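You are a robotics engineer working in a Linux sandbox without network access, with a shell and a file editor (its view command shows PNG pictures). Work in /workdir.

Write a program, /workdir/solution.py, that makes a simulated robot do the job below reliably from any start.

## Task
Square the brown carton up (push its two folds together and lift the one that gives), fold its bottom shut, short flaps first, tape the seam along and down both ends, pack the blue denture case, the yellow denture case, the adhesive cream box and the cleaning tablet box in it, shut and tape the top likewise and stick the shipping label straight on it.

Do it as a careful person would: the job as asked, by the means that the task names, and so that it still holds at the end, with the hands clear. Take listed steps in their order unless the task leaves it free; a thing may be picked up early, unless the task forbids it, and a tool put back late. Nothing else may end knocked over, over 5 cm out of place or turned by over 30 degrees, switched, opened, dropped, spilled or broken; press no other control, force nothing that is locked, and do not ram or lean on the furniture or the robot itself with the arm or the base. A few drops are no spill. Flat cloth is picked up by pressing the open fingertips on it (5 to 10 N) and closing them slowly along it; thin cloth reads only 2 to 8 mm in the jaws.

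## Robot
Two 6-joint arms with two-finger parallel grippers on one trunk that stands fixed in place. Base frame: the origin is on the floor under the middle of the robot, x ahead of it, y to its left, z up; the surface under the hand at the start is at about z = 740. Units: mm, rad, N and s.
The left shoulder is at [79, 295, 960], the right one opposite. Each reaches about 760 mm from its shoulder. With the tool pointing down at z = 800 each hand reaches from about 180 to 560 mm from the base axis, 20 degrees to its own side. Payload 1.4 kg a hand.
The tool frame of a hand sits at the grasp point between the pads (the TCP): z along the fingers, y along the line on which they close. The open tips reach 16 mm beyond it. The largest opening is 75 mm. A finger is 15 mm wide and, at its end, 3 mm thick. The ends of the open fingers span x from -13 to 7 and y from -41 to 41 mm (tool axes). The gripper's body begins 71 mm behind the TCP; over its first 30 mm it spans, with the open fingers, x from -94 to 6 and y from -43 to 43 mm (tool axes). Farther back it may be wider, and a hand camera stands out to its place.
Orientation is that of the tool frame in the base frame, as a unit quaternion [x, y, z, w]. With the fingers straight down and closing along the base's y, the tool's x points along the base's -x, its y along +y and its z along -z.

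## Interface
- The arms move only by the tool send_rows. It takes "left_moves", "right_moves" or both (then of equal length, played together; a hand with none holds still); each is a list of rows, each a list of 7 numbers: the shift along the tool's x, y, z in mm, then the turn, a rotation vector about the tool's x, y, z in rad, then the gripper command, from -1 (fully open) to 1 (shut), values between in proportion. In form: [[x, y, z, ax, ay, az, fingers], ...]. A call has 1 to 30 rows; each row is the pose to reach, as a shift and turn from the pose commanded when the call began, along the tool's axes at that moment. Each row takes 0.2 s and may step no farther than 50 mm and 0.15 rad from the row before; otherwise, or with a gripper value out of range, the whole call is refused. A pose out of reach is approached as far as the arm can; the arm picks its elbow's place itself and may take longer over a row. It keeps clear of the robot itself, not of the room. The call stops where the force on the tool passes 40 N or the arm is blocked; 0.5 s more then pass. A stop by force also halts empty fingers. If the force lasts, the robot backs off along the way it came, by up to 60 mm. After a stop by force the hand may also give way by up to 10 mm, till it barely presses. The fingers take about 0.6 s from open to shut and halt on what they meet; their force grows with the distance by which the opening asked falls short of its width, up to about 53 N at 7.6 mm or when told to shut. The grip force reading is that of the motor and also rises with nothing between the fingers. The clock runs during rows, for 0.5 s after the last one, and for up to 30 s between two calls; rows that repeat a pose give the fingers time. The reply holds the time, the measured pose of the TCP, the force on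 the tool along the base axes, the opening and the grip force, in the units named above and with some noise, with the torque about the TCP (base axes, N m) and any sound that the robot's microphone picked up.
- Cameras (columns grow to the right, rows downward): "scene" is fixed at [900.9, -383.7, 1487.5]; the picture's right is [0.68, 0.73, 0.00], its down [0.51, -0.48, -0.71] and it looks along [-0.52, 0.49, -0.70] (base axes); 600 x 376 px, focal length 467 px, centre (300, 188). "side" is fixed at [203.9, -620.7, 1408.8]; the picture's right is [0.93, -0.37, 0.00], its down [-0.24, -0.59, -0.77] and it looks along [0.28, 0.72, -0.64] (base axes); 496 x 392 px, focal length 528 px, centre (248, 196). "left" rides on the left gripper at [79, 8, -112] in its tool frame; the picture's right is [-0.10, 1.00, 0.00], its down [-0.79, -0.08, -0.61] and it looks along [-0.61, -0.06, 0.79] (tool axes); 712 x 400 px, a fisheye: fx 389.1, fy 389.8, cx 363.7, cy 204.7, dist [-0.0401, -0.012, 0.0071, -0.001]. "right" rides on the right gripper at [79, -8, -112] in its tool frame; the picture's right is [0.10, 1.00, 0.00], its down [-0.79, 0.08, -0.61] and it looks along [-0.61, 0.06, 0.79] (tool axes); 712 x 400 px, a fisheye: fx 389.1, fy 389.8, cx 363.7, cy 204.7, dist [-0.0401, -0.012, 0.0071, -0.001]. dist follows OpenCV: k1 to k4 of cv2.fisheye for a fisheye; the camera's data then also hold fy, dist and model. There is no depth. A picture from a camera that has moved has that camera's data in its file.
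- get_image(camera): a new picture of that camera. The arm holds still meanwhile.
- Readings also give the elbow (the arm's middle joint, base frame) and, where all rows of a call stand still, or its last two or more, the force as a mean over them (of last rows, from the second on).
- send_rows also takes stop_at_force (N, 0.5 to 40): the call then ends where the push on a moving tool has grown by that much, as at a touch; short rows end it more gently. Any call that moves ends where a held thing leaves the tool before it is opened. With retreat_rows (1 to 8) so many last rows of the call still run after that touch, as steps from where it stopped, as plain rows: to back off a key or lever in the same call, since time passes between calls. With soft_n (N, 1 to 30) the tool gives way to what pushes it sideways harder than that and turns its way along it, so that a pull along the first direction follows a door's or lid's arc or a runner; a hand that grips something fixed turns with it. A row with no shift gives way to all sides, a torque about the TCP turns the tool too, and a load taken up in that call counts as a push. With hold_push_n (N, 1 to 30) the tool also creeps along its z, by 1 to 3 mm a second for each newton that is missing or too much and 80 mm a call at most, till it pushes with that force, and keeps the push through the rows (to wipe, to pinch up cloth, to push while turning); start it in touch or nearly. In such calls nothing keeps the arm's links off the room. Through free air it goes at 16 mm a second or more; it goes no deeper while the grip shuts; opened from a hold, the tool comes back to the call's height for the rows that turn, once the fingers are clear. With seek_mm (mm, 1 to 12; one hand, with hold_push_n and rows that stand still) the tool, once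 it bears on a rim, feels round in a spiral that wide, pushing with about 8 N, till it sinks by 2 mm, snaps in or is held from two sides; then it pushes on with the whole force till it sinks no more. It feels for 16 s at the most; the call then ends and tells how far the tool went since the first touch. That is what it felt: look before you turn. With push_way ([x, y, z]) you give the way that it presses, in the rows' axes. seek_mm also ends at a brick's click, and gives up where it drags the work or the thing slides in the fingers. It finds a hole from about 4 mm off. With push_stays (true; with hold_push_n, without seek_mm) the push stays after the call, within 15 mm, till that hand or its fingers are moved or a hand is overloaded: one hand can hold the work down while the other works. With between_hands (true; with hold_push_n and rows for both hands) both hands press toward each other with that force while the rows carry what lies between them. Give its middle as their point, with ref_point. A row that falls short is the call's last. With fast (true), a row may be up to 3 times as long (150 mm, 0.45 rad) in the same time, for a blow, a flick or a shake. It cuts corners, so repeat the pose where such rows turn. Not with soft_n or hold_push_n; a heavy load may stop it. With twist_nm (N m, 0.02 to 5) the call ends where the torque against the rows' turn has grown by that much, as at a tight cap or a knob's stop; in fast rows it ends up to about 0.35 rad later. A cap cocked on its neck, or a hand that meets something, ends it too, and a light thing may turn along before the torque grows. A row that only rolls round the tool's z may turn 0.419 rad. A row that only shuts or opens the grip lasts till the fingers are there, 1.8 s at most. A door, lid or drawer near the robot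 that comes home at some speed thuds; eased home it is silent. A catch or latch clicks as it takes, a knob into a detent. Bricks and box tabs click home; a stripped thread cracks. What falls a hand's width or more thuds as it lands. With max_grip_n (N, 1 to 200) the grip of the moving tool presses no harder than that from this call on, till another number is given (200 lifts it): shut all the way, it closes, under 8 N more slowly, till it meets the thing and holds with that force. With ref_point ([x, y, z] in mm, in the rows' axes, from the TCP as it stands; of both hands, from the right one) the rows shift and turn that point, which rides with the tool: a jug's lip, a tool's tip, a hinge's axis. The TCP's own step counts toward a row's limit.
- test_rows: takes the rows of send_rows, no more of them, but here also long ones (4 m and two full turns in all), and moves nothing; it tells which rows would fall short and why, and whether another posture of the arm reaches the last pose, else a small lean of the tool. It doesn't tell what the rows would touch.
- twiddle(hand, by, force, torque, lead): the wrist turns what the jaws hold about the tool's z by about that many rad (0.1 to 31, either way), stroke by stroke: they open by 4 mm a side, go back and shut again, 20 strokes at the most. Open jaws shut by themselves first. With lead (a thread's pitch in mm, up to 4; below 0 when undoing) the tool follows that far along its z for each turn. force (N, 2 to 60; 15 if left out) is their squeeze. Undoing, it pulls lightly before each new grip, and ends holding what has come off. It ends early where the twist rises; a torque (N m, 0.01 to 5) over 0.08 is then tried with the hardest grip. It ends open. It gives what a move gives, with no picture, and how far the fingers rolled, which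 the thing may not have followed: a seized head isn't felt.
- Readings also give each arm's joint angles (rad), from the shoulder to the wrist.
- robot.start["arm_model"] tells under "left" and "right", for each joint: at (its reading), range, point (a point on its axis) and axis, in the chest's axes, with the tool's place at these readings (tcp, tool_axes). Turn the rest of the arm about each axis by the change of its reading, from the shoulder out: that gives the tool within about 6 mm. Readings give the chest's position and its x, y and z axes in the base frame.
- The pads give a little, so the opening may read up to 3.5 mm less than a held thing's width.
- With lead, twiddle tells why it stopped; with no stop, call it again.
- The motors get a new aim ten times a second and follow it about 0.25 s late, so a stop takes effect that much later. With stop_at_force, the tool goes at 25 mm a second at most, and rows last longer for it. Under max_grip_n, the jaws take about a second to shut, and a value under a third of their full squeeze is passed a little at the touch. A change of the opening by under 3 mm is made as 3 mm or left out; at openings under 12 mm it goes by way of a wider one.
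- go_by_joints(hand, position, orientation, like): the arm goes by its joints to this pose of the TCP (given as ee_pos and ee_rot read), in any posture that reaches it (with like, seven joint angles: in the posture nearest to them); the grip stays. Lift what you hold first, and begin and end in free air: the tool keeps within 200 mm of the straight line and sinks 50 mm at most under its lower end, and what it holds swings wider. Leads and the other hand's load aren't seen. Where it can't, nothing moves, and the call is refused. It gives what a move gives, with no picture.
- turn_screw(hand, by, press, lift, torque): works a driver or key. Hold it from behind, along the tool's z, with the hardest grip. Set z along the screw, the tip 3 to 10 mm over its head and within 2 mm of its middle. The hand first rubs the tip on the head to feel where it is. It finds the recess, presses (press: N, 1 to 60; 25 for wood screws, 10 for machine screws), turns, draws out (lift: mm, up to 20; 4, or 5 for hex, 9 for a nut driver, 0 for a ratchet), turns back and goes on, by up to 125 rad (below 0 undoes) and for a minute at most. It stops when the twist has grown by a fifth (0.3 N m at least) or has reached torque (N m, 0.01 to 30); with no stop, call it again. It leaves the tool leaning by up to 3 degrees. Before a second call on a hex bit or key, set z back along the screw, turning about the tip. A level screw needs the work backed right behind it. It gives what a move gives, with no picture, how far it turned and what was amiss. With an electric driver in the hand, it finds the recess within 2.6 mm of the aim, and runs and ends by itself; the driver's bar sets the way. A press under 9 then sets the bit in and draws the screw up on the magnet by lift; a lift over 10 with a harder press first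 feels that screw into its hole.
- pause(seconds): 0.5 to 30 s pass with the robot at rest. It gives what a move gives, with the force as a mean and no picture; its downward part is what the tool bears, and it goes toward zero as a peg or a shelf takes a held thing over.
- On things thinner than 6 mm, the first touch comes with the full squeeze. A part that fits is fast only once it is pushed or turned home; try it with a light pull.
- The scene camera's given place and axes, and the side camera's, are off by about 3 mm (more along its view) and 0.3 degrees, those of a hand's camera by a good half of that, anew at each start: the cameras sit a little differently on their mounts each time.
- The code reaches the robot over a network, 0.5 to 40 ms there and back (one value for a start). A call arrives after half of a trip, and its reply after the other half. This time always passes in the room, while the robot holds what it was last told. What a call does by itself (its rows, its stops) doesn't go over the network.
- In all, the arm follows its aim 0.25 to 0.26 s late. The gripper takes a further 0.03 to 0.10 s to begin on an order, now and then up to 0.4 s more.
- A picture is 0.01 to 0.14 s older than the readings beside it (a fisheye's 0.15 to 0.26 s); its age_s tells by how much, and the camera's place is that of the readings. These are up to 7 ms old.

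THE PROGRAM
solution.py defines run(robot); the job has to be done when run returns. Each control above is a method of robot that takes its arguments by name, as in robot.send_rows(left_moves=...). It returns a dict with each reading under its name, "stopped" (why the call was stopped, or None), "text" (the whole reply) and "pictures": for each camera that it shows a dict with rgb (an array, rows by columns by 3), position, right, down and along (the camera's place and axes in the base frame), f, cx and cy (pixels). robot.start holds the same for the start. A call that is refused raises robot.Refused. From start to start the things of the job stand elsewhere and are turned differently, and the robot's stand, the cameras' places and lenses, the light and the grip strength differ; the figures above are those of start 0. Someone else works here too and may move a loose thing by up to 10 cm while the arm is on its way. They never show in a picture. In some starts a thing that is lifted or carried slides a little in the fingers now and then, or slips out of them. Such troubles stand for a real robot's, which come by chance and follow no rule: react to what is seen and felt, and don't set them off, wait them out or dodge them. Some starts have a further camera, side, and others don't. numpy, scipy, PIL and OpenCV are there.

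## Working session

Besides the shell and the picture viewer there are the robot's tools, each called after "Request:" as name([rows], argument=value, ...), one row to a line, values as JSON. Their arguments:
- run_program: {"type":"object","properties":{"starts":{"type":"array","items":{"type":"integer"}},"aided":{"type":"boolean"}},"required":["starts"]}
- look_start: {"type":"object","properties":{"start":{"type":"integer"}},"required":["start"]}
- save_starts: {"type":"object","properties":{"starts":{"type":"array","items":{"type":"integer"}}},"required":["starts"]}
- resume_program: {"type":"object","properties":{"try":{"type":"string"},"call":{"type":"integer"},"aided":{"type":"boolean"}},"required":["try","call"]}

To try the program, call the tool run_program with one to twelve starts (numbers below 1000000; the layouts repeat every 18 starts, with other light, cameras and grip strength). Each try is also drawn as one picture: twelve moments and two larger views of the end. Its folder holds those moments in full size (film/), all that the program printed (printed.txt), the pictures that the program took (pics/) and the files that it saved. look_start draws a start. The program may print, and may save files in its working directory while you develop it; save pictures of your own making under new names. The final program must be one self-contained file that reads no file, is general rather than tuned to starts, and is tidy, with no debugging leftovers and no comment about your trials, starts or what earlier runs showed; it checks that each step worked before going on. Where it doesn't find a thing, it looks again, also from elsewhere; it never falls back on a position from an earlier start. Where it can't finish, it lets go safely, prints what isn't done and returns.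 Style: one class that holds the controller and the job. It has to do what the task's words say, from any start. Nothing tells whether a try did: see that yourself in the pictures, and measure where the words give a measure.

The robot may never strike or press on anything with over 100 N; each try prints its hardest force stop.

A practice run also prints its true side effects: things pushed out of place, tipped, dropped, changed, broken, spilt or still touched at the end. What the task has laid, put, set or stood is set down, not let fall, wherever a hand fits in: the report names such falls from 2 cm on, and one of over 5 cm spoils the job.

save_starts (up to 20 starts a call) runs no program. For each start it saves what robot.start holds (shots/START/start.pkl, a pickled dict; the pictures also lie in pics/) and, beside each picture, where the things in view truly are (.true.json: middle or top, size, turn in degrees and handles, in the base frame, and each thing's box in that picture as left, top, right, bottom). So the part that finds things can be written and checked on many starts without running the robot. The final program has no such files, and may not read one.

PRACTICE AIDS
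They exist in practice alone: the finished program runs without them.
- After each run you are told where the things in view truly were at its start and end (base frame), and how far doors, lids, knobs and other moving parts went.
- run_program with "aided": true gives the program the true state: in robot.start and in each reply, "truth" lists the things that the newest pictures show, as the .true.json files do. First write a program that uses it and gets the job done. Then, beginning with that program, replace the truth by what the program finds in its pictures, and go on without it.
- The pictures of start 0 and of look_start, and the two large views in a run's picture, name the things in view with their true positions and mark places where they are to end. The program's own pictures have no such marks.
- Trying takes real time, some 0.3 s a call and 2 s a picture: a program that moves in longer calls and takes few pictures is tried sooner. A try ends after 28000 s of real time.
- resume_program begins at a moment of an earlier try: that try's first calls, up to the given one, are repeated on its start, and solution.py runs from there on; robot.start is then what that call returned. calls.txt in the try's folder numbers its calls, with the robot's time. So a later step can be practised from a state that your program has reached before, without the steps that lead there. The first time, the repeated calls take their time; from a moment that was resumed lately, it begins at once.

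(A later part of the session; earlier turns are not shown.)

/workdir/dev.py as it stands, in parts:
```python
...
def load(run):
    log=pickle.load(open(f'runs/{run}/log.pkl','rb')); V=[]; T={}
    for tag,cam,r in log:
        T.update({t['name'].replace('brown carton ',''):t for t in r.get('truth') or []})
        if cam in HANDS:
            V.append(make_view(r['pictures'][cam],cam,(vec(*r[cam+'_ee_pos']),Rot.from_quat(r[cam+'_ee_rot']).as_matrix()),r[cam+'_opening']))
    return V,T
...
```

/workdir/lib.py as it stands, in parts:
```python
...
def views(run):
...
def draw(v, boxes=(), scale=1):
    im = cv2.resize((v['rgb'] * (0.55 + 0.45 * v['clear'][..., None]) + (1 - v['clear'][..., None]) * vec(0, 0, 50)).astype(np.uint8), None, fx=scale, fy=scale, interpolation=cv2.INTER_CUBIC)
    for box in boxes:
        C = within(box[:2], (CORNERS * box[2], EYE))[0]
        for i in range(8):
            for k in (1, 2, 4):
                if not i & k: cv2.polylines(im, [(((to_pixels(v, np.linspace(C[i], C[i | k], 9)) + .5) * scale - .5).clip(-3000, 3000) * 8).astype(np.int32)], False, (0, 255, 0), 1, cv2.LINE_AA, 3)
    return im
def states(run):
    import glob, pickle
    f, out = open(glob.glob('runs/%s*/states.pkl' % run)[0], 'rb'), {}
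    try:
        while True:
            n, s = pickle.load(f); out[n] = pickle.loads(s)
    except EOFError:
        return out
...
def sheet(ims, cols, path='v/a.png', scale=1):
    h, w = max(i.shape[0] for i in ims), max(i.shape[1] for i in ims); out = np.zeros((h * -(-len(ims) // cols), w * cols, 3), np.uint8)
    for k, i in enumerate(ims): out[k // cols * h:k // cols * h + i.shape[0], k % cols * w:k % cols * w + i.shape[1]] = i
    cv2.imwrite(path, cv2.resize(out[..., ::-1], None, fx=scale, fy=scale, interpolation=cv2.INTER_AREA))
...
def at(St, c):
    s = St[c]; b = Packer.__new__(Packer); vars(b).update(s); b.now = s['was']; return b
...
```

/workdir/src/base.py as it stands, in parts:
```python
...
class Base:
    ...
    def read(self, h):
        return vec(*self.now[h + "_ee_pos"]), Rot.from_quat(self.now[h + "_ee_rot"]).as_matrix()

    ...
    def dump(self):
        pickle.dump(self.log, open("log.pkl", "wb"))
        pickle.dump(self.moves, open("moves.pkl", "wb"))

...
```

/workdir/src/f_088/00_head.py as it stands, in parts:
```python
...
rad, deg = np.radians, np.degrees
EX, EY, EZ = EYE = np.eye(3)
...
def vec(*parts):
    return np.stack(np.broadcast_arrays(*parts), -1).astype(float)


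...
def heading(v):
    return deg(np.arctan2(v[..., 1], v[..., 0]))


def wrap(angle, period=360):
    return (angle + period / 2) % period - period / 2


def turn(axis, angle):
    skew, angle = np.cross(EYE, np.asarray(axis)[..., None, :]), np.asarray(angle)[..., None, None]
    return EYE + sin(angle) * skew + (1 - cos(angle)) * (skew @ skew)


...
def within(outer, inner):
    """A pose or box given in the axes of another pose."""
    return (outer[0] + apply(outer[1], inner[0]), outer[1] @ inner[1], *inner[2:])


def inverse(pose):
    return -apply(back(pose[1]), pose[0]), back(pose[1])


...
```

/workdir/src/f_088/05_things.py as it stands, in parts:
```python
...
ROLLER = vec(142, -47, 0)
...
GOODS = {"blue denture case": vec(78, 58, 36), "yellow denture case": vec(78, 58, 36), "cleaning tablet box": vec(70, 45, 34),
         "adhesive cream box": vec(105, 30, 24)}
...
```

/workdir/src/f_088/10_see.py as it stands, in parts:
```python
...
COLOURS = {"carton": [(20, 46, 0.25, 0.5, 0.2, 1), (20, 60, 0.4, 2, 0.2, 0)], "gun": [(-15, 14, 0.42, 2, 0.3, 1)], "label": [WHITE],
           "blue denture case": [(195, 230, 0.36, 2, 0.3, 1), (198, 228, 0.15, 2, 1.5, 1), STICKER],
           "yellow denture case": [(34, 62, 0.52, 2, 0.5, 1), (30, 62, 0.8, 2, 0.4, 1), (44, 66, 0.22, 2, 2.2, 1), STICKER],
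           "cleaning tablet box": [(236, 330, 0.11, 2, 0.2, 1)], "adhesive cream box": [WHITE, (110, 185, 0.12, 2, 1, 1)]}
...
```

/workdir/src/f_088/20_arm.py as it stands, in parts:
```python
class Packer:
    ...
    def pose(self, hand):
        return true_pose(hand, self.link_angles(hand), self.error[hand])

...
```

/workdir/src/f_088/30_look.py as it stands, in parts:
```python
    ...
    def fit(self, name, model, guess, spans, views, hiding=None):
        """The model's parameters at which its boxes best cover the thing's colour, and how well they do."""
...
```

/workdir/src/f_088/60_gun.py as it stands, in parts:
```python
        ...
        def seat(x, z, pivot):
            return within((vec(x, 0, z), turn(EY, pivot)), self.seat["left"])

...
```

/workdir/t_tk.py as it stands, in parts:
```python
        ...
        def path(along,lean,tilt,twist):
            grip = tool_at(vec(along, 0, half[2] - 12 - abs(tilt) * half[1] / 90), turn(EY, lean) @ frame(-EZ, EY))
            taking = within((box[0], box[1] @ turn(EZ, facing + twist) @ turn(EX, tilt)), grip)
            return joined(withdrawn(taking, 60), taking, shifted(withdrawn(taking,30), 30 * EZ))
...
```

```bash
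cd /workdir; cat > t.py <<'E'
from lib import *
import glob
for d in sorted(glob.glob('runs/088_start*')):
    run=d[5:]; St=states(run); L=open(d+'/dbg.txt').read().split('\n')
    for l in L:
        w=l.split()
        if len(w)>3 and w[1]=='at' and w[2]!='gun' and w[0].isdigit():
            c=int(w[0]); n=[g for g in GOODS if g.startswith(w[2])][0]; b=at(St,c); box=b.at[n]; p,R=within(inverse(box),b.pose('left' if '|l' in l else 'right')); h='left' if '|l' in l else 'right'
            y=R[:,1]*np.sign(R[1,1]); tw=deg(np.arcsin(y[0])); ti=deg(np.arcsin(y[2])); le=deg(np.arcsin(R[2,0]))
            if abs(tw)+abs(ti)<6: continue
            out=[run[-2:],c,n[:3],'p',p.round(),'twist %d tilt %d lean %d'%(tw,ti,le)]
            for k in range(c+1,c+5):
                s=St[k]['was']; t=[t for t in s['truth'] if t['name']==n]
                out+=['|',s[h+'_opening']]+([((vec(*t[0]['centre'])-box[0])@box[1]).round(),round(wrap(t[0]['yaw']-heading(box[1][:,0]),90)),t[0]['tilt']] if t and k<c+3 else [])
            print(*out)
E
python3 t.py | sed -E 's/\.([] ])/\1/g; s/  +/ /g; s/\[ /[/g'
```

```text
48 558 cle p [2 0 18] twist -5 tilt 6 lean 4 | 46.3 [-1 -1 0] 0 1 | 46.0 [0 -4 65] 0 1 | 46.0 | 46.0
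56 523 blu p [-19 -2 20] twist 1 tilt -5 lean -23 | 59.2 [-4 -5 0] 1 0 | 59.2 [-10 1 59] 1 1 | 59.2 | 59.2
56 599 cle p [2 -0 17] twist -11 tilt -1 lean 8 | 44.0 [2 2 0] 11 0 | 44.0 [3 1 61] 11 1 | 44.0 | 44.0
56 630 adh p [-2 -0 16] twist -8 tilt 0 lean -8 | 28.8 [1 -2 0] 9 0 | 28.8 [-3 -6 63] 9 0 | 28.8 | 28.8
63 521 cle p [-19 -6 14] twist -14 tilt 5 lean -43 | 45.4 [2 -3 1] 12 2 | 44.1 [-17 -11 50] 14 5 | 44.1 | 44.1
63 664 yel p [6 5 15] twist -1 tilt -21 lean 7 | 65.0 [-3 2 0] 1 1 | 50.7 [-1 3 0] -6 0 | 39.4 | 0.0
63 692 yel p [1 2 16] twist -8 tilt -22 lean 4 | 66.8 [-2 1 0] 3 0 | 45.8 [-5 9 0] 8 0 | 34.9 | 10.9
63 720 yel p [14 2 10] twist 0 tilt -15 lean -51 | 64.6 [7 2 0] -1 0 | 64.5 [21 12 44] -2 2 | 64.5 | 64.5
67 746 yel p [-8 3 13] twist 0 tilt -17 lean 0 | 64.7 [2 5 0] 1 0 | 61.5 [4 14 56] 1 4 | 61.5 | 61.5
67 827 cle p [-8 1 19] twist 7 tilt 0 lean -38 | 45.4 [-5 3 0] -3 0 | 44.7 [-20 10 48] -5 0 | 44.7 | 44.7
67 924 adh p [-30 -9 13] twist -16 tilt 8 lean 17 | 30.9 [3 5 1] 15 3 | 29.0 [3 0 59] 17 8 | 29.0 | 29.0
71 521 cle p [16 -8 12] twist 11 tilt 4 lean -25 | 45.3 [2 -5 0] -10 1 | 45.3 [8 -14 55] -10 1 | 45.3 | 45.3
71 598 blu p [-14 -2 13] twist -1 tilt 9 lean -50 | 61.4 [-12 -1 0] -1 0 | 61.4 [-25 -9 46] -1 2 | 61.4 | 61.4
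```

```bash
cd /workdir; cat > t.py <<'E'
from lib import *
import glob,os
if not os.path.exists('roll.pkl'):
  D=[]
  for d in sorted(glob.glob('runs/08[78]_start*')):
    run=d[5:]; L=open(d+'/dbg.txt').read().split('\n'); cs=[int(l.split()[1]) for l in L if l.startswith('  held')]
    if not cs: continue
    St=states(run); V=views(run)
    for c in cs:
        b=at(St,c+4); v=[v for v in V if c<v['call']<=c+4 and v['camera']=='right'][0]; v['clear'][:]=1
        g=within(b.pose('left'),b.seat['left']); t={t['name']:t for t in b.now['truth']}['red tape gun']; e0=(vec(*t['centre'])-g[0])@g[1]; e1=(vec(*t['handles'][0])-g[0])@g[1]
        D.append((run,St[c+4],v,e0[2]+(e0[2]-e1[2])*142/(e0[0]-e1[0]),e0[0]-2.4))
  pickle.dump(D,open('roll.pkl','wb'))
D=pickle.load(open('roll.pkl','rb')); ims=[]
COLOURS['tape']=[(15,44,0.55,2,0.7,1),(10,44,0.1,2,1.9,1)]
for run,s,v,true,x in D:
    b=at({0:s},0); hand=b.pose('left')
    model=lambda p:[within(within(hand,within((vec(x,0,0),turn(EY,p)),b.seat['left'])),(ROLLER-6*EX,EYE,vec(16,9,24)))]
    p,q=b.fit('tape',model,[0],[7],[v],[]); box=model(p[0])[0]; g=within(hand,b.seat['left'])
    print('%s:%d/%d q%d'%(run[-2:],round(true),round((box[0]-g[0])@g[1][:,2]),100*q),end='  ')
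    ims.append(draw(v,[box])[90:330,:110])
sheet(ims,11)
E
python3 t.py
```

```text
36:6/2 q95  36:7/3 q96  37:5/0 q94  37:4/1 q76  38:4/2 q95  38:3/3 q96  39:3/1 q95  40:1/0 q95  40:1/1 q95  43:-3/2 q95  45:2/1 q94  46:3/0 q95  46:4/1 q95  49:4/1 q95  48:6/3 q95  48:-12/-12 q95  48:5/3 q94  51:-9/-10 q95  51:-7/-9 q95  51:2/-1 q95  56:-1/1 q74  56:-1/0 q45  57:3/1 q95  57:3/-1 q95  61:9/12 q94  63:0/0 q95  63:1/0 q95  67:-8/-9 q95  67:2/1 q96  67:3/1 q95  71:4/2 q96  71:3/1 q96  71:4/2 q96  
```

View /workdir/v/a.png

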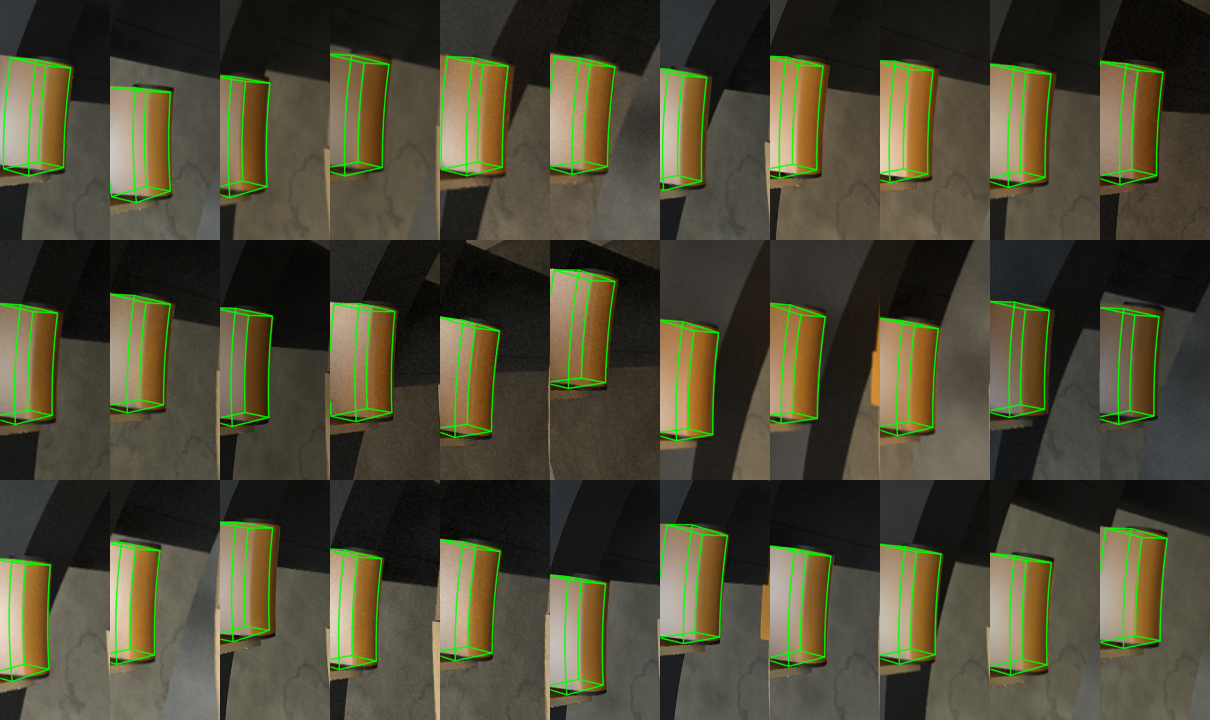

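```bash
cd /workdir && wc -l f/* && cat f/00_head.py f/05_things.py f/10_see.py
```

```text
   264 f/00_head.py
   180 f/05_things.py
   121 f/10_see.py
   284 f/20_arm.py
   163 f/30_look.py
   119 f/35_find.py
   153 f/40_square.py
   219 f/50_close.py
    59 f/55_turn.py
   133 f/60_gun.py
   151 f/70_pack.py
    82 f/80_label.py
    46 f/85_job.py
    31 f/dev0.py
    82 f/dev1.py
  2087 total
"""Builds a flat carton, packs it, tapes it shut and labels it, with two soft arms.

Lengths are in mm, angles in degrees, forces in N. A pose is a pair of a place and axes, a box is a pose with half sizes.
The geometry takes any leading dimensions, so that whole paths, and many candidates for them, are worked out at once.
"""
import contextlib
import itertools

import cv2
import numpy as np
from scipy import ndimage
from scipy.spatial.transform import Rotation

rad, deg = np.radians, np.degrees
EX, EY, EZ = EYE = np.eye(3)
HANDS = ("left", "right")
SIDE = {"left": 1.0, "right": -1.0}
OTHER = {"left": "right", "right": "left"}
TABLE = 740.0

JOINT_LOW = np.array([-148, -88, 2, -88, 2, -118.0])
JOINT_HIGH = np.array([173, 118, 175, 88, 178, 118.0])
STIFFNESS = rad([80, 80, 80, 10, 10, 10])  # N m for each degree
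MOST_TORQUE = np.array([5, 6, 5, 2.5, 2.5, 1.2])

# An arm's error: six joint offsets, its shift, its pitch, the wrist's softness, and its camera's shift and turn.
USUAL_ERROR = np.array([0, 0.6, 0, 1.0, 0, 0, 1, 0, 2, -0.8, 0.9, 0, 0, 0, 0, 0, 0])
ERROR_SPREAD = np.array([0.4, 0.4, 0.4, 2.5, 2, 2.5, 2, 4, 1.5, 0.3, 0.2, 1.7, 1.7, 1.7, 0.17, 0.17, 0.17])

# Spheres (x, y, z, radius) in the tool's axes; a finger's y counts from its pad.
FINGER = np.array([(-3, 1.5, 14, 2), (5, 1.5, 14, 2), (-10, 3, 4, 3), (4, 3, 4, 3), (-19, 4, -6, 4), (3, 4, -6, 4), (-27, 6, -18, 6),
                   (1, 6, -18, 6), (-35, 8, -30, 8), (-1, 8, -30, 8), (-43, 14, -50, 14), (-7, 14, -50, 14), (-84, 14, -63, 12)])
PALM = np.array([(x, y, -77, 12) for x in (-83, -44, -5) for y in (-32, 0, 32)] + [(-44, 0, z, 31) for z in (-108, -132, -156, -180)]
                + [(x, 0, x / 7 - 134, 9) for x in range(-12, 70, 11)] + [(86, 0, -126, 21)])
TIP_SPHERES = 8
TIP, HEEL = np.array([0, 0, 16.0]), np.array([-5, 0, 16.0])
TRUNK = [(np.array(box[:3]), EYE, np.array(box[3:])) for box in (
    (0, 0, 825, 190, 440, 37), (0, 0, 1200, 40, 40, 400), (60, 300, 940, 52, 52, 85), (60, -300, 940, 52, 52, 85))]


def vec(*parts):
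    return np.stack(np.broadcast_arrays(*parts), -1).astype(float)


def size(v):
    return np.linalg.norm(v, axis=-1)


def unit(v):
    return v / size(v)[..., None]


def times(amount, v):
    return np.asarray(amount)[..., None] * v


def sin(angle):
    return np.sin(rad(angle))


def cos(angle):
    return np.cos(rad(angle))


def heading(v):
    return deg(np.arctan2(v[..., 1], v[..., 0]))


def wrap(angle, period=360):
    return (angle + period / 2) % period - period / 2


def turn(axis, angle):
    skew, angle = np.cross(EYE, np.asarray(axis)[..., None, :]), np.asarray(angle)[..., None, None]
    return EYE + sin(angle) * skew + (1 - cos(angle)) * (skew @ skew)


def spin(v):
    """The turn about v by its length."""
    return turn(v / (size(v)[..., None] + 1e-12), size(v))


def spun(axes):
    return deg(Rotation.from_matrix(axes.reshape(-1, 3, 3)).as_rotvec()).reshape(axes.shape[:-1])


def back(axes):
    return np.swapaxes(axes, -1, -2)


def apply(axes, v):
    return (axes @ np.asarray(v, float)[..., None])[..., 0]


def frame(z, y):
    z, y = np.broadcast_arrays(unit(z), y)
    y = unit(y - times((y * z).sum(-1), z))
    return np.stack([np.cross(y, z), y, z], -1)


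def leaning(x, y, roll):
    """The tool pointing down, rolled about the vertical and then leant toward x and y."""
    return spin(vec(y, np.negative(x), 0)) @ turn(EZ, roll) @ frame(-EZ, EY)


def within(outer, inner):
    """A pose or box given in the axes of another pose."""
    return (outer[0] + apply(outer[1], inner[0]), outer[1] @ inner[1], *inner[2:])


def inverse(pose):
    return -apply(back(pose[1]), pose[0]), back(pose[1])


def shifted(pose, by):
    return (pose[0] + by, *pose[1:])


def grown(box, by):
    return box[0], box[1], box[2] + by


def withdrawn(pose, by):
    """The tool drawn back along its fingers."""
    return pose[0] - times(by, pose[1][..., 2]), pose[1]


def tool_at(point, axes, spot=TIP):
    """The pose at which that spot of the tool lies on the point."""
    return point - apply(axes, spot), axes


def rows(path):
    """The path with as many places as axes, and at least one row."""
    shape = np.broadcast_shapes(path[0].shape[:-1], path[1].shape[:-2], (1,))
    return np.broadcast_to(path[0], shape + (3,)), np.broadcast_to(path[1], shape + (3, 3))


def row(path, index):
    places, axes = rows(path)
    return places[..., index, :], axes[..., index, :, :]


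def joined(*paths):
    paths = [rows(path) for path in paths]
    lead = np.broadcast_shapes(*(path[0].shape[:-2] for path in paths))
    return tuple(np.concatenate([np.broadcast_to(path[k], lead + path[k].shape[-2 - k:]) for path in paths], -2 - k) for k in (0, 1))


def least(*values):
    return np.min(np.broadcast_arrays(*values), 0)


def chain(hand, q):
    """The tool's pose, the axes behind joint 4, and the places of shoulder, elbow, joint 4 and wrist."""
    side = SIDE[hand]
    base = turn(EZ, -side * q[..., 0])
    points = [vec(60, 300 * side, 960) + 20 * base[..., 0]]
    for k, link in enumerate(((0, 0, 264), (-60, 0, 245), (0, 0, 74))):
        axes = base @ turn(EY, q[..., 1:k + 2].sum(-1))
        points.append(points[-1] + apply(axes, link))
    tool = axes @ turn(EX, side * (90 - q[..., 4])) @ turn(EZ, -side * q[..., 5])
    return (points[-1] + apply(tool, (44, 0, 166.3)), tool), axes, points


def solve(hand, pose):
    """The joint angles for a pose, and how much farther the arm could stretch."""
    side, forearm, crook = SIDE[hand], np.hypot(245, 60), deg(np.arctan2(60, 245))
    wrist = pose[0] - apply(pose[1], (44, 0, 166.3)) - vec(60, 300 * side, 960)
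    axes = turn(EZ, -heading(wrist)) @ pose[1]
    lean, swing = (heading(axes[..., ::-2, 2]) + 30) % 360 - 30, deg(np.arcsin(np.clip(-axes[..., 1, 2], -1, 1)))
    roll = heading((turn(EX, -swing) @ turn(EY, -lean) @ axes)[..., 0])
    reach = vec(wrist[..., 2] - 74 * cos(lean), size(wrist[..., :2]) - 20 - 74 * sin(lean))
    bend = deg(np.arccos(np.clip((size(reach) ** 2 - 264 ** 2 - forearm ** 2) / (2 * 264 * forearm), -1, 1)))
    upper = heading(reach) - heading(vec(264 + forearm * cos(bend), forearm * sin(bend)))
    q = vec(-side * heading(wrist), upper, bend + crook, lean - upper - bend - crook, 90 - side * swing, -side * roll)
    return q, 264 + forearm - size(reach)


def jacobian(hand, q, spot):
    """For each joint, how a spot of the tool shifts (m) and turns for each rad."""
    tool, axes, (shoulder, elbow, fourth, wrist) = chain(hand, q)
    side, point = SIDE[hand], tool[0] + apply(tool[1], spot)
    joints = [(-side * EZ, vec(60, 300 * side, 0)), (axes[..., 1], shoulder), (axes[..., 1], elbow), (axes[..., 1], fourth),
              (-side * axes[..., 0], wrist), (-side * tool[1][..., 2], wrist)]
    return np.stack([np.concatenate(np.broadcast_arrays(np.cross(axis, point - at) / 1000, axis), -1) for axis, at in joints], -2)


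def burden(q):
    """The torques of the arm's own weight."""
    lean, swing = q[..., 1:4].sum(-1), q[..., 4] - 90
    wrist = sin(lean) * (0.69 + 0.62 * cos(swing))
    elbow = wrist + 4.5 * sin(q[..., 1] + q[..., 2] - 14)
    return vec(0, elbow + 7.2 * sin(q[..., 1]), elbow, wrist, 0.62 * sin(swing) * cos(lean), 0)


def friction(q, torque):
    """The joints' friction while they exert that torque besides bearing the arm."""
    return (0.38, 0.35, 0.3, 0.06, 0.06, 0.07) + abs(burden(q) - torque) * (0, 0.1, 0.1, 0.04, 0.12, 0)


def sag(q, error):
    """How far the links stand from where the motors read, by their offsets and their weight."""
    torque = burden(q)
    return error[:6] + np.where(np.arange(6) < 3, 0.03 * torque, error[10] * (0.37 * torque + 0.12 * np.tanh(torque / 0.05)))


def mounting(error):
    pivot, axes = vec(60, 0, 960), turn(EY, error[9])
    return pivot + error[6:9] - axes @ pivot, axes


def true_pose(hand, q, error):
    return within(mounting(error), chain(hand, q + sag(q, error))[0])


def arm_error(hand, home, shares=0):
    """The error that is off the usual one by those shares of its spread. Its shift counts at the tool, in the home posture."""
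    error = USUAL_ERROR + ERROR_SPREAD * shares
    error[6:9] += error[6:9] + chain(hand, home)[0][0] - true_pose(hand, home, error)[0]
    return error


def motor_angles(hand, pose, error):
    """What the motors read at a true pose, and the margin to the nearest limit."""
    q, spare = solve(hand, within(inverse(mounting(error)), pose))
    q = q - sag(q - error[:6], error)
    return q, np.minimum(np.minimum(q - JOINT_LOW, JOINT_HIGH - q).min(-1), spare / 2)


def box_gap(spheres, box):
    """For each pose and sphere, its distance from the box."""
    local = np.abs((spheres[0] - np.asarray(box[0])[..., None, :]) @ box[1]) - box[2]
    return size(np.maximum(local, 0)) + np.minimum(local.max(-1), 0) - spheres[1]


def sphere_gap(one, other):
    square = (one[0] ** 2).sum(-1)[..., None] + (other[0] ** 2).sum(-1)[..., None, :] - 2 * one[0] @ back(other[0])
    return (np.sqrt(np.maximum(square, 0)) - one[1][:, None] - other[1]).min((-1, -2))


def all_of(spheres):
    """The spheres of a whole path as one set."""
    return spheres[0].reshape(1, -1, 3), np.resize(spheres[1], spheres[0].size // 3)


def search(score, *bounds, rounds=8, crowd=96, rival=-np.inf):
    """The parameters within the bounds that score highest, and that score; it gives up when far behind a rival score.
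    score gets a column of values for each parameter."""
    low, high = np.array(bounds, float).T
    chance = np.random.default_rng(0)
    tried = chance.uniform(low, high, (4 * crowd, len(low)))
    scores, bests = score(*tried.T[..., None]), []
    for done in range(3 * rounds):
        bests.append(scores.max())
        if bests[-1] < rival - 110 / (done + 1) or done >= rounds and bests[-1] < bests[-4:][0] + 0.4:
            break
        top = np.argsort(-scores)[:crowd // 6]
        tried, scores = tried[top], scores[top]
        parents = tried[chance.integers(len(top), size=crowd) ** 2 // len(top)]
        spread = (0.7 * tried.std(0) + 0.02 * (high - low)) * chance.uniform(0.1, 1, (crowd, 1))
        new = np.clip(parents + spread * chance.normal(size=parents.shape), low, high)
        tried, scores = np.vstack([tried, new]), np.r_[scores, score(*new.T[..., None])]
    return tried[scores.argmax()], scores.max()


FACINGS = (0, 90, 180, 270)


def hinge(facing, angle):
    """The hinge of the upper flap on the wall that faces that way, folded in by the angle: x out of the flap, z to its rim."""
    return within((0, turn(EZ, facing)), (vec(70, 0, 48) if facing % 180 else vec(95, 0, 44.5), turn(EY, np.negative(angle))))


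def flap(carton, facing, angle):
    return within(within(carton, hinge(facing, angle)), (vec(0, 0, 35), EYE, vec(1.75, 95 if facing % 180 else 67, 35)))


def on_flap(carton, facing, angle, along, out):
    return within(within(carton, hinge(facing, angle)), (vec(3, along, out), EYE))[0]


def flap_grip(carton, facing, angle, slant, along, out=52, side=-1):
    """The jaws round a flap, the fingers slanting along its hinge. side tells which way round they are."""
    return within(within(carton, hinge(facing, angle)), (vec(0, along, out), frame(vec(0, sin(slant), -cos(slant)), times(np.sign(side), EX))))


def across_seam(carton, along, out=0, up=0, lean=38):
    """The right hand's fingers lying across the seam, or drawn out from there, to keep the long flaps down."""
    return within(carton, tool_at(vec(along, 16 - out, 46 + up), frame(vec(0, sin(lean), -cos(lean)), EX), HEEL))


def body(carton, above=48):
    """The standing carton's box from the table up to that height over its middle."""
    below = carton[0][..., 2].max() - TABLE
    return within(carton, (vec(0, 0, (above - below) / 2), EYE, vec(97, 72, (above + below) / 2)))


# The tape gun's axes: x toward its roller, y toward its roll, z up as it lies.
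ROLLER = vec(142, -47, 0)
GUN_WEIGHT = 4.7
GUN_SPHERES = np.array([(x, -15, 0, 18) for x in (-140, -112, -84, -56)] + [(35, 12, 0, 56), (-20, -15, -10, 22), (95, -30, -22, 12), (125, -25, 0, 14)]
                       + [(142, -47, z, 13) for z in (-17, 0, 17)])


# The roller's way over the carton: along, up, the gun's slope, and its push along and up.
SEAM = {"near end": [(-135, 70, 82, 0, 0), (-122, 12, 82, 0, 0), (-111, 12, 82, 0, 0), (-110, 12, 82, 4.5, 0), (-110, 42, 88, 4.5, 0)],
        "near top": [(-111, 42, 88, 0, 0), (-118, 48, 88, 0, 0), (-112, 73, 88, 0, 0), (-86, 73, 88, 0, 0), (-84, 64, 88, 0, 0), (-84, 63, 88, 0, -5), (-40, 63, 85, 0, -5)],
        "top": [(86, 63, 42, 0, -6), (86, 64, 42, 0, 0)],
        "far end": [(97, 71, 40, 0, 0), (121, 64, 36, 0, 0), (121, 40, 36, 0, 0), (111, 38, 36, 0, 0), (110, 38, 36, -4.5, 0), (110, 12, 36, -4.5, 0)],
        "cut": [(112, 12, 62, -4, 0)]}


def gun_grip(facing):
    """The jaws round the gun's handle, with the hand's camera toward the roller (1) or away from it (-1)."""
    return vec(-52 + 8 * facing, -16.5, -7), frame(-EZ, -facing * EY)


def gun_on(carton, along, up, slope, across=0, yaw=0, tilt=0):
    """The gun with its roller at that place in the plane of the seam."""
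    return within(carton, tool_at(vec(along, across, up), spin(vec(tilt, 0, yaw)) @ frame(EY, vec(-sin(slope), 0, cos(slope))), ROLLER))


GOODS = {"blue denture case": vec(78, 58, 36), "yellow denture case": vec(78, 58, 36), "cleaning tablet box": vec(70, 45, 34),
         "adhesive cream box": vec(105, 30, 24)}
# Where each lies in the carton: along, across, the height under it, its turn, and its play lengthwise.
SLOTS = dict(zip(GOODS, ((53, 0, -42, 90, 20), (-28, -29, -42, 0, 5), (-28, 34, -42, 0, 5), (-17, 0, -6, 90, 5))))
LOOSE_GRIP = (26, 62, 22, 26)
SPREAD = -15
CORNERS = vec(*np.meshgrid((-1, 1), (-1, 1), (-1, 1), indexing="ij")).reshape(8, 3)
BULKS = {None: np.zeros((0, 4)), "gun": GUN_SPHERES, **{name: np.c_[CORNERS * (whole / 2 - 8), np.full(8, 12)] for name, whole in GOODS.items()}}


def spheres_at(path, spheres):
    return path[0][..., None, :] + spheres[:, :3] @ back(path[1]), spheres[:, 3]


def walls(carton):
    """The open carton's sides and flaps."""
    return [box for facing in FACINGS for box in (
        within(within(carton, hinge(facing, 0)), (vec(1, 0, -48), EYE, vec(2, 97 if facing % 180 else 72, 48))), flap(carton, facing, SPREAD * (facing % 180 > 0)))]


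def resting(place, axes, half):
    """A tilted box with its lowest corner at the place's height."""
    return place + times(apply(np.abs(axes), half)[..., 2], EZ), axes


def label_grip(label, pitch, yaw, side, back=0):
    """The jaws above and below the label's near end. The label's x points to its far end."""
    return within(label, tool_at(vec(-41 - back, 0, 0), turn(EY, pitch) @ turn(EZ, yaw) @ frame(EX, times(np.sign(side), EZ))))


# What stands round the work, in the axes of the bench: the room's wall, its door's lever and the leaflet on its easel.
FURNITURE = {"wall": (vec(0, 898, 400), EYE, vec(2000, 500, 1000)), "lever": (vec(-355, 385, 281), EYE, vec(80, 28, 18)),
             "leaflet": within((vec(329, 75, 133), turn(EY, 35)), (vec(100, 0, 0), EYE, vec(108, 216, 168)))}
BENCH_EDGE = -165
# The edges of the bench and of the mat on it: their ends, and the direction across them.
BENCH_RIMS = [(np.linspace(*ends, 30), across) for *ends, across in (
    ((-165, -410, 0), (-165, -10, 0), EX), ((-165, 0, 0), (-165, 400, 0), EX), ((-160, -420, 0), (440, -420, 0), EY),
    ((-160, 405, 0), (340, 405, 0), EY), ((447, -410, 0), (447, -140, 0), EX))]


def level(x, y, yaw, z=TABLE):
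    return vec(x, y, z), turn(EZ, yaw)


def placing(pose):
    return vec(*pose[0][:2], heading(pose[1][:, 0]))


def apart(one, other):
    """How far two poses differ, in mm and degrees together."""
    return np.hypot(size(one[0] - other[0]), 2 * size(spun(one[1] @ back(other[1]))))


def between(first, last, share):
    return first[0] + times(share, last[0] - first[0]), spin(times(share, spun(last[1] @ back(first[1])))) @ first[1]


def outline(path, half, count=5):
    """Points along the edges of a box that goes along the path."""
    points = np.array([point for point in itertools.product(np.linspace(-1, 1, count), repeat=3) if sorted(np.abs(point))[1] == 1])
    return spheres_at(rows(path), np.c_[points * half, np.zeros(len(points))])


def clearance(spheres, boxes):
    return least(*(box_gap(spheres, box).min((-1, -2)) for box in boxes))


def panels(carton, shear=0, upper=(0, 0, 0, 0), lower=(0, 0, 0, 0)):
    """The walls and flaps of a carton that is out of square by the shear, with the flaps folded in by those angles."""
    boxes = []
    for facing, *angles in zip(FACINGS, upper, lower):
        long = facing % 180 > 0
        wall = within(carton, (turn(EZ, facing + shear * long)[..., 0] * (70 if long else 95), turn(EZ, facing + shear * (not long))))
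        boxes.append(within(wall, (vec(1.75, 0, 0), EYE, vec(1.75, 95 if long else 70, 48))))
        for end, angle in zip((1, -1), angles):
            crease = within(wall, (vec(0, 0, end * (48 if long else 44.5)), turn(EY, -end * np.asarray(angle))))
            boxes.append(within(crease, (vec(1.75, 0, 35 * end), EYE, vec(1.75, 95 if long else 64, 35))))
    return boxes


def lying(flat, angle):
    """The carton on a long wall, with its bottom toward the robot, opened by the angle from where it lay flat."""
    return within(flat, (vec(0, 70 - 70 * cos(angle), 3.5 + 70 * sin(angle)), frame(-EX, EZ)))


def flat_under(x, y, yaw, angle=2):
    """Where the carton lay flat, from where its middle is."""
    return within(level(x, y, yaw), (vec(0, 70 * cos(angle) - 70, 0), EYE))


def flat_panels(x, y, yaw, angle=2):
    return panels(lying(flat_under(x, y, yaw, angle), angle), angle - 90)


# For squaring: the corner of each hand that lies in its fold, and the jaws' opening.
FOLD_SPOT = {"left": vec(7, -3, 16), "right": vec(7, -13, 16)}
FOLD_JAWS = {"left": 0, "right": 26}


def at_fold(flat, hand, along, lean, angle=2, slide=0, out=0, up=0):
    """The hand at its fold, or that far out of it and over it, when the carton has opened by the angle."""
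    if hand == "left":
        point, lean = vec(along, 165 - slide + out + 0 * angle, 3.2 + up), (lean[0], lean[1] - slide / 6)
    else:
        point = vec(along, -25 - 140 * cos(angle) - slide - out, 4.4 + 140 * sin(angle) + up)
    return within(flat, tool_at(point, turn(EX, lean[1]) @ leaning(lean[0], 0, 0), FOLD_SPOT[hand]))


# The boxes that bear each thing's colour, and the height at which it lies.
CASE = [(np.zeros(3), EYE, vec(*half, 18)) for half in ((39, 19), (35.5, 25.5), (29, 29))]
SHAPES = {"gun": ([(vec(x, -16.5, 0), EYE, vec(16.2, 10.3, 15.5)) for x in (-137, -104.5, -72, -39.5)]
                  + [(vec(35, 9.5, 25), turn(EZ, yaw), vec(34, 14, 1)) for yaw in (0, 45, 90, 135)], 29),
          "label": ([(np.zeros(3), EYE, vec(57, 38, 0.3))], 75), "blue denture case": (CASE, 18), "yellow denture case": (CASE, 18),
          "cleaning tablet box": ([(np.zeros(3), EYE, vec(35, 22.5, 17))], 17), "adhesive cream box": ([(11.5 * EZ, EYE, vec(52.5, 15, 0.5))], 12)}
# The boxes that the arms keep clear of. The label's first is its feeder.
HULLS = {"gun": [(vec(-87, -16, 0), EYE, vec(67, 12, 18)), (vec(35, 10, 0), EYE, vec(53, 53, 29)), (vec(115, -35, 0), EYE, vec(40, 25, 29))],
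         "label": [(vec(26, 0, -37), EYE, vec(59, 60, 38)), *SHAPES["label"][0]], **{name: [(np.zeros(3), EYE, whole / 2)] for name, whole in GOODS.items()}}


def shape(name, pose):
    return [within(pose, box) for box in SHAPES[name][0]]


# Colours as ranges: the least and most hue, the least and most saturation, the least brightness, and their worth.
WHITE, STICKER = (-99, 399, -1, 0.16, 2.1, 1), (-99, 399, -1, 0.2, 1.5, 0)
COLOURS = {"carton": [(20, 46, 0.25, 0.5, 0.2, 1), (20, 60, 0.4, 2, 0.2, 0)], "gun": [(-15, 14, 0.42, 2, 0.3, 1)], "label": [WHITE],
           "blue denture case": [(195, 230, 0.36, 2, 0.3, 1), (198, 228, 0.15, 2, 1.5, 1), STICKER],
           "yellow denture case": [(34, 62, 0.52, 2, 0.5, 1), (30, 62, 0.8, 2, 0.4, 1), (44, 66, 0.22, 2, 2.2, 1), STICKER],
           "cleaning tablet box": [(236, 330, 0.11, 2, 0.2, 1)], "adhesive cream box": [WHITE, (110, 185, 0.12, 2, 1, 1)]}
CARD = vec(2.36, 2, 1.5)
GLIMPSED, SEEN, WELL_SEEN = 0.55, 0.7, 0.85
# A finger's and the palm's corners, as the hand's own camera sees them.
FINGER_RIM = np.array([(x, y, z) for x, z, thick in ((7, 16, 3), (-5, 16, 3), (7, -45, 26), (7, -62, 26), (-55, -42, 26), (-97, -56, 26)) for y in (-1, thick)])
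PALM_RIM = np.array([(x, y, z) for x in (-97, 6) for y in range(-45, 46, 10) for z in (-64, -88)])
LENS = vec(79, 0, -112)


def aimed(target, far, axes, off=25):
    """The tool's pose at which its camera has the target that far away, and that far off the fingers' line."""
    return tool_at(target, axes, LENS + times(far, vec(-sin(off), 0, cos(off))))


def camera_pose(picture):
    return vec(*picture["position"]), vec(*(picture[axis] for axis in ("right", "down", "along")))


def sharpened(rgb):
    """The picture with each pixel on the light or the dark side of an edge, not between."""
    rgb = np.float32(cv2.GaussianBlur(rgb, (0, 0), 0.8))
    light, dark = cv2.dilate(rgb, None), cv2.erode(rgb, None)
    return np.uint8(np.where((2 * rgb - light - dark).sum(-1, keepdims=True) > 0, light, dark))


def view_of(camera, picture):
    rgb = np.asarray(picture["rgb"])
    return dict(camera=camera, rgb=rgb, planes=cv2.split(sharpened(rgb)), clear=np.ones(rgb.shape[:2], np.uint8), pose=camera_pose(picture),
                focal=vec(picture["f"], picture.get("fy", picture["f"])), centre=vec(picture["cx"], picture["cy"]), bend=picture.get("dist"))


def to_pixels(view, points):
    local = (points - view["pose"][0]) @ view["pose"][1]
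    off = size(local[..., :2]) + 1e-9
    angle = np.minimum(np.arctan2(off, local[..., 2]), 1.5)
    out = np.tan(angle) if view["bend"] is None else angle * np.polyval([*view["bend"][::-1], 1], angle ** 2)
    return view["centre"] + view["focal"] * times(out / off, local[..., :2])


def to_rays(view, pixels):
    """The pixels' directions in the camera's axes."""
    flat = (pixels - view["centre"]) / view["focal"]
    out = size(flat) + 1e-9
    angle = np.arctan(out)
    for _ in range(0 if view["bend"] is None else 6):
        angle = out / np.polyval([*view["bend"][::-1], 1], angle ** 2)
    return np.concatenate([times(np.sin(angle) / out, flat), np.cos(angle)[..., None]], -1)


def sample(image, pixels):
    return ndimage.map_coordinates(image, [pixels[..., 1], pixels[..., 0]], np.float32, order=1)


def colour(view, pixels):
    return np.stack([sample(plane, pixels) for plane in view["planes"]], -1)


def cover_hull(view, points):
    hull = cv2.convexHull(to_pixels(view, points).astype(np.int32))
    cv2.polylines(cv2.fillConvexPoly(view["clear"], hull, 0), [hull], True, 0, 9)


def cover_spheres(view, centres, radii):
    radii = view["focal"][0] * 1.1 * np.minimum(radii / size(centres - view["pose"][0]), 1)
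    for centre, radius in zip(to_pixels(view, centres).astype(int).tolist(), radii):
        cv2.circle(view["clear"], centre, int(radius), 0, -1)


def likeness(rgb, name):
    """From -1 to 1, how much these colours, in shares of grey, are that thing's."""
    hue, saturation, brightness = np.moveaxis(cv2.cvtColor(np.float32(rgb).reshape(1, -1, 3), cv2.COLOR_RGB2HSV).reshape(rgb.shape), -1, 0)
    hue = (hue + 40) % 360 - 40
    return np.max([least((hue - first) / 4, (last - hue) / 4, (saturation - pale) / 0.04, (deep - saturation) / 0.04, (brightness / dark - 1) / 0.15, worth)
                   for first, last, pale, deep, dark, worth in COLOURS[name]], 0).clip(-1)


def entry(eye, rays, box):
    """At which share of each ray the box begins."""
    start, half = (np.float32(v)[..., None] for v in (apply(back(box[1]), eye - box[0]), box[2]))
    pace = 1 / (np.float32(back(box[1])) @ np.float32(rays.T) + 1e-9)
    middle, depth = -start * pace, half * abs(pace)
    near, far = np.moveaxis(middle - depth, -2, 0), np.moveaxis(middle + depth, -2, 0)
    first, last = np.maximum(np.maximum(*near[:2]), near[2]), np.minimum(np.minimum(*far[:2]), far[2])
    return np.where((first < last) & (first > 0), first, np.inf)


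def meeting(eye, rays, boxes):
    return least(*(entry(eye, rays, box) for box in boxes)) < np.inf


def matches(views):
    """Rows of two views' numbers and a ray of each toward what seems the same spot."""
    sift, seen, found = cv2.SIFT_create(1000, contrastThreshold=0.02), [], []
    for i, view in enumerate(views):
        keys, marks = sift.detectAndCompute(cv2.cvtColor(view["rgb"], cv2.COLOR_RGB2GRAY), cv2.erode(view["clear"], np.ones((7, 7))))
        if len(keys) > 9:
            marks, rays = np.sqrt(marks / marks.sum(1, keepdims=True)), to_rays(view, np.array([key.pt for key in keys]) - 0.25)
            for j, other_marks, other_rays in seen:
                unlike = 1 - marks @ other_marks.T
                best, two = unlike.argmin(1), np.partition(unlike, 1, 1)[:, :2]
                sure = (unlike.argmin(0)[best] == np.arange(len(marks))) & (two[:, 0] < 0.64 * two[:, 1])
                found.append(np.c_[np.full((len(rays), 2), (i, j)), rays, other_rays[best]][sure][::sure.sum() // 60 + 1])
            seen.append((i, marks, rays))
    return np.vstack(found)


def crossing(eyes, axes, pairs):
    """By how many pixels the paired rays miss each other, and whether they meet at a likely place."""
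    i, j = pairs[:, :2].T.astype(int)
    one, other, base = np.einsum("nij,nj->ni", axes[i], pairs[:, 2:5]), np.einsum("nij,nj->ni", axes[j], pairs[:, 5:]), eyes[j] - eyes[i]
    normal = np.cross(one, other)
    square = (normal ** 2).sum(1) + 1e-9
    far = np.array([(np.cross(base, ray) * normal).sum(1) / square for ray in (other, one)])
    return 390 * (normal * base).sum(1) / np.sqrt(square) / (np.hypot(*far) + 1e-9), (far > 80).all(0) & (far < 1200).all(0) & (square > 0.01)
```

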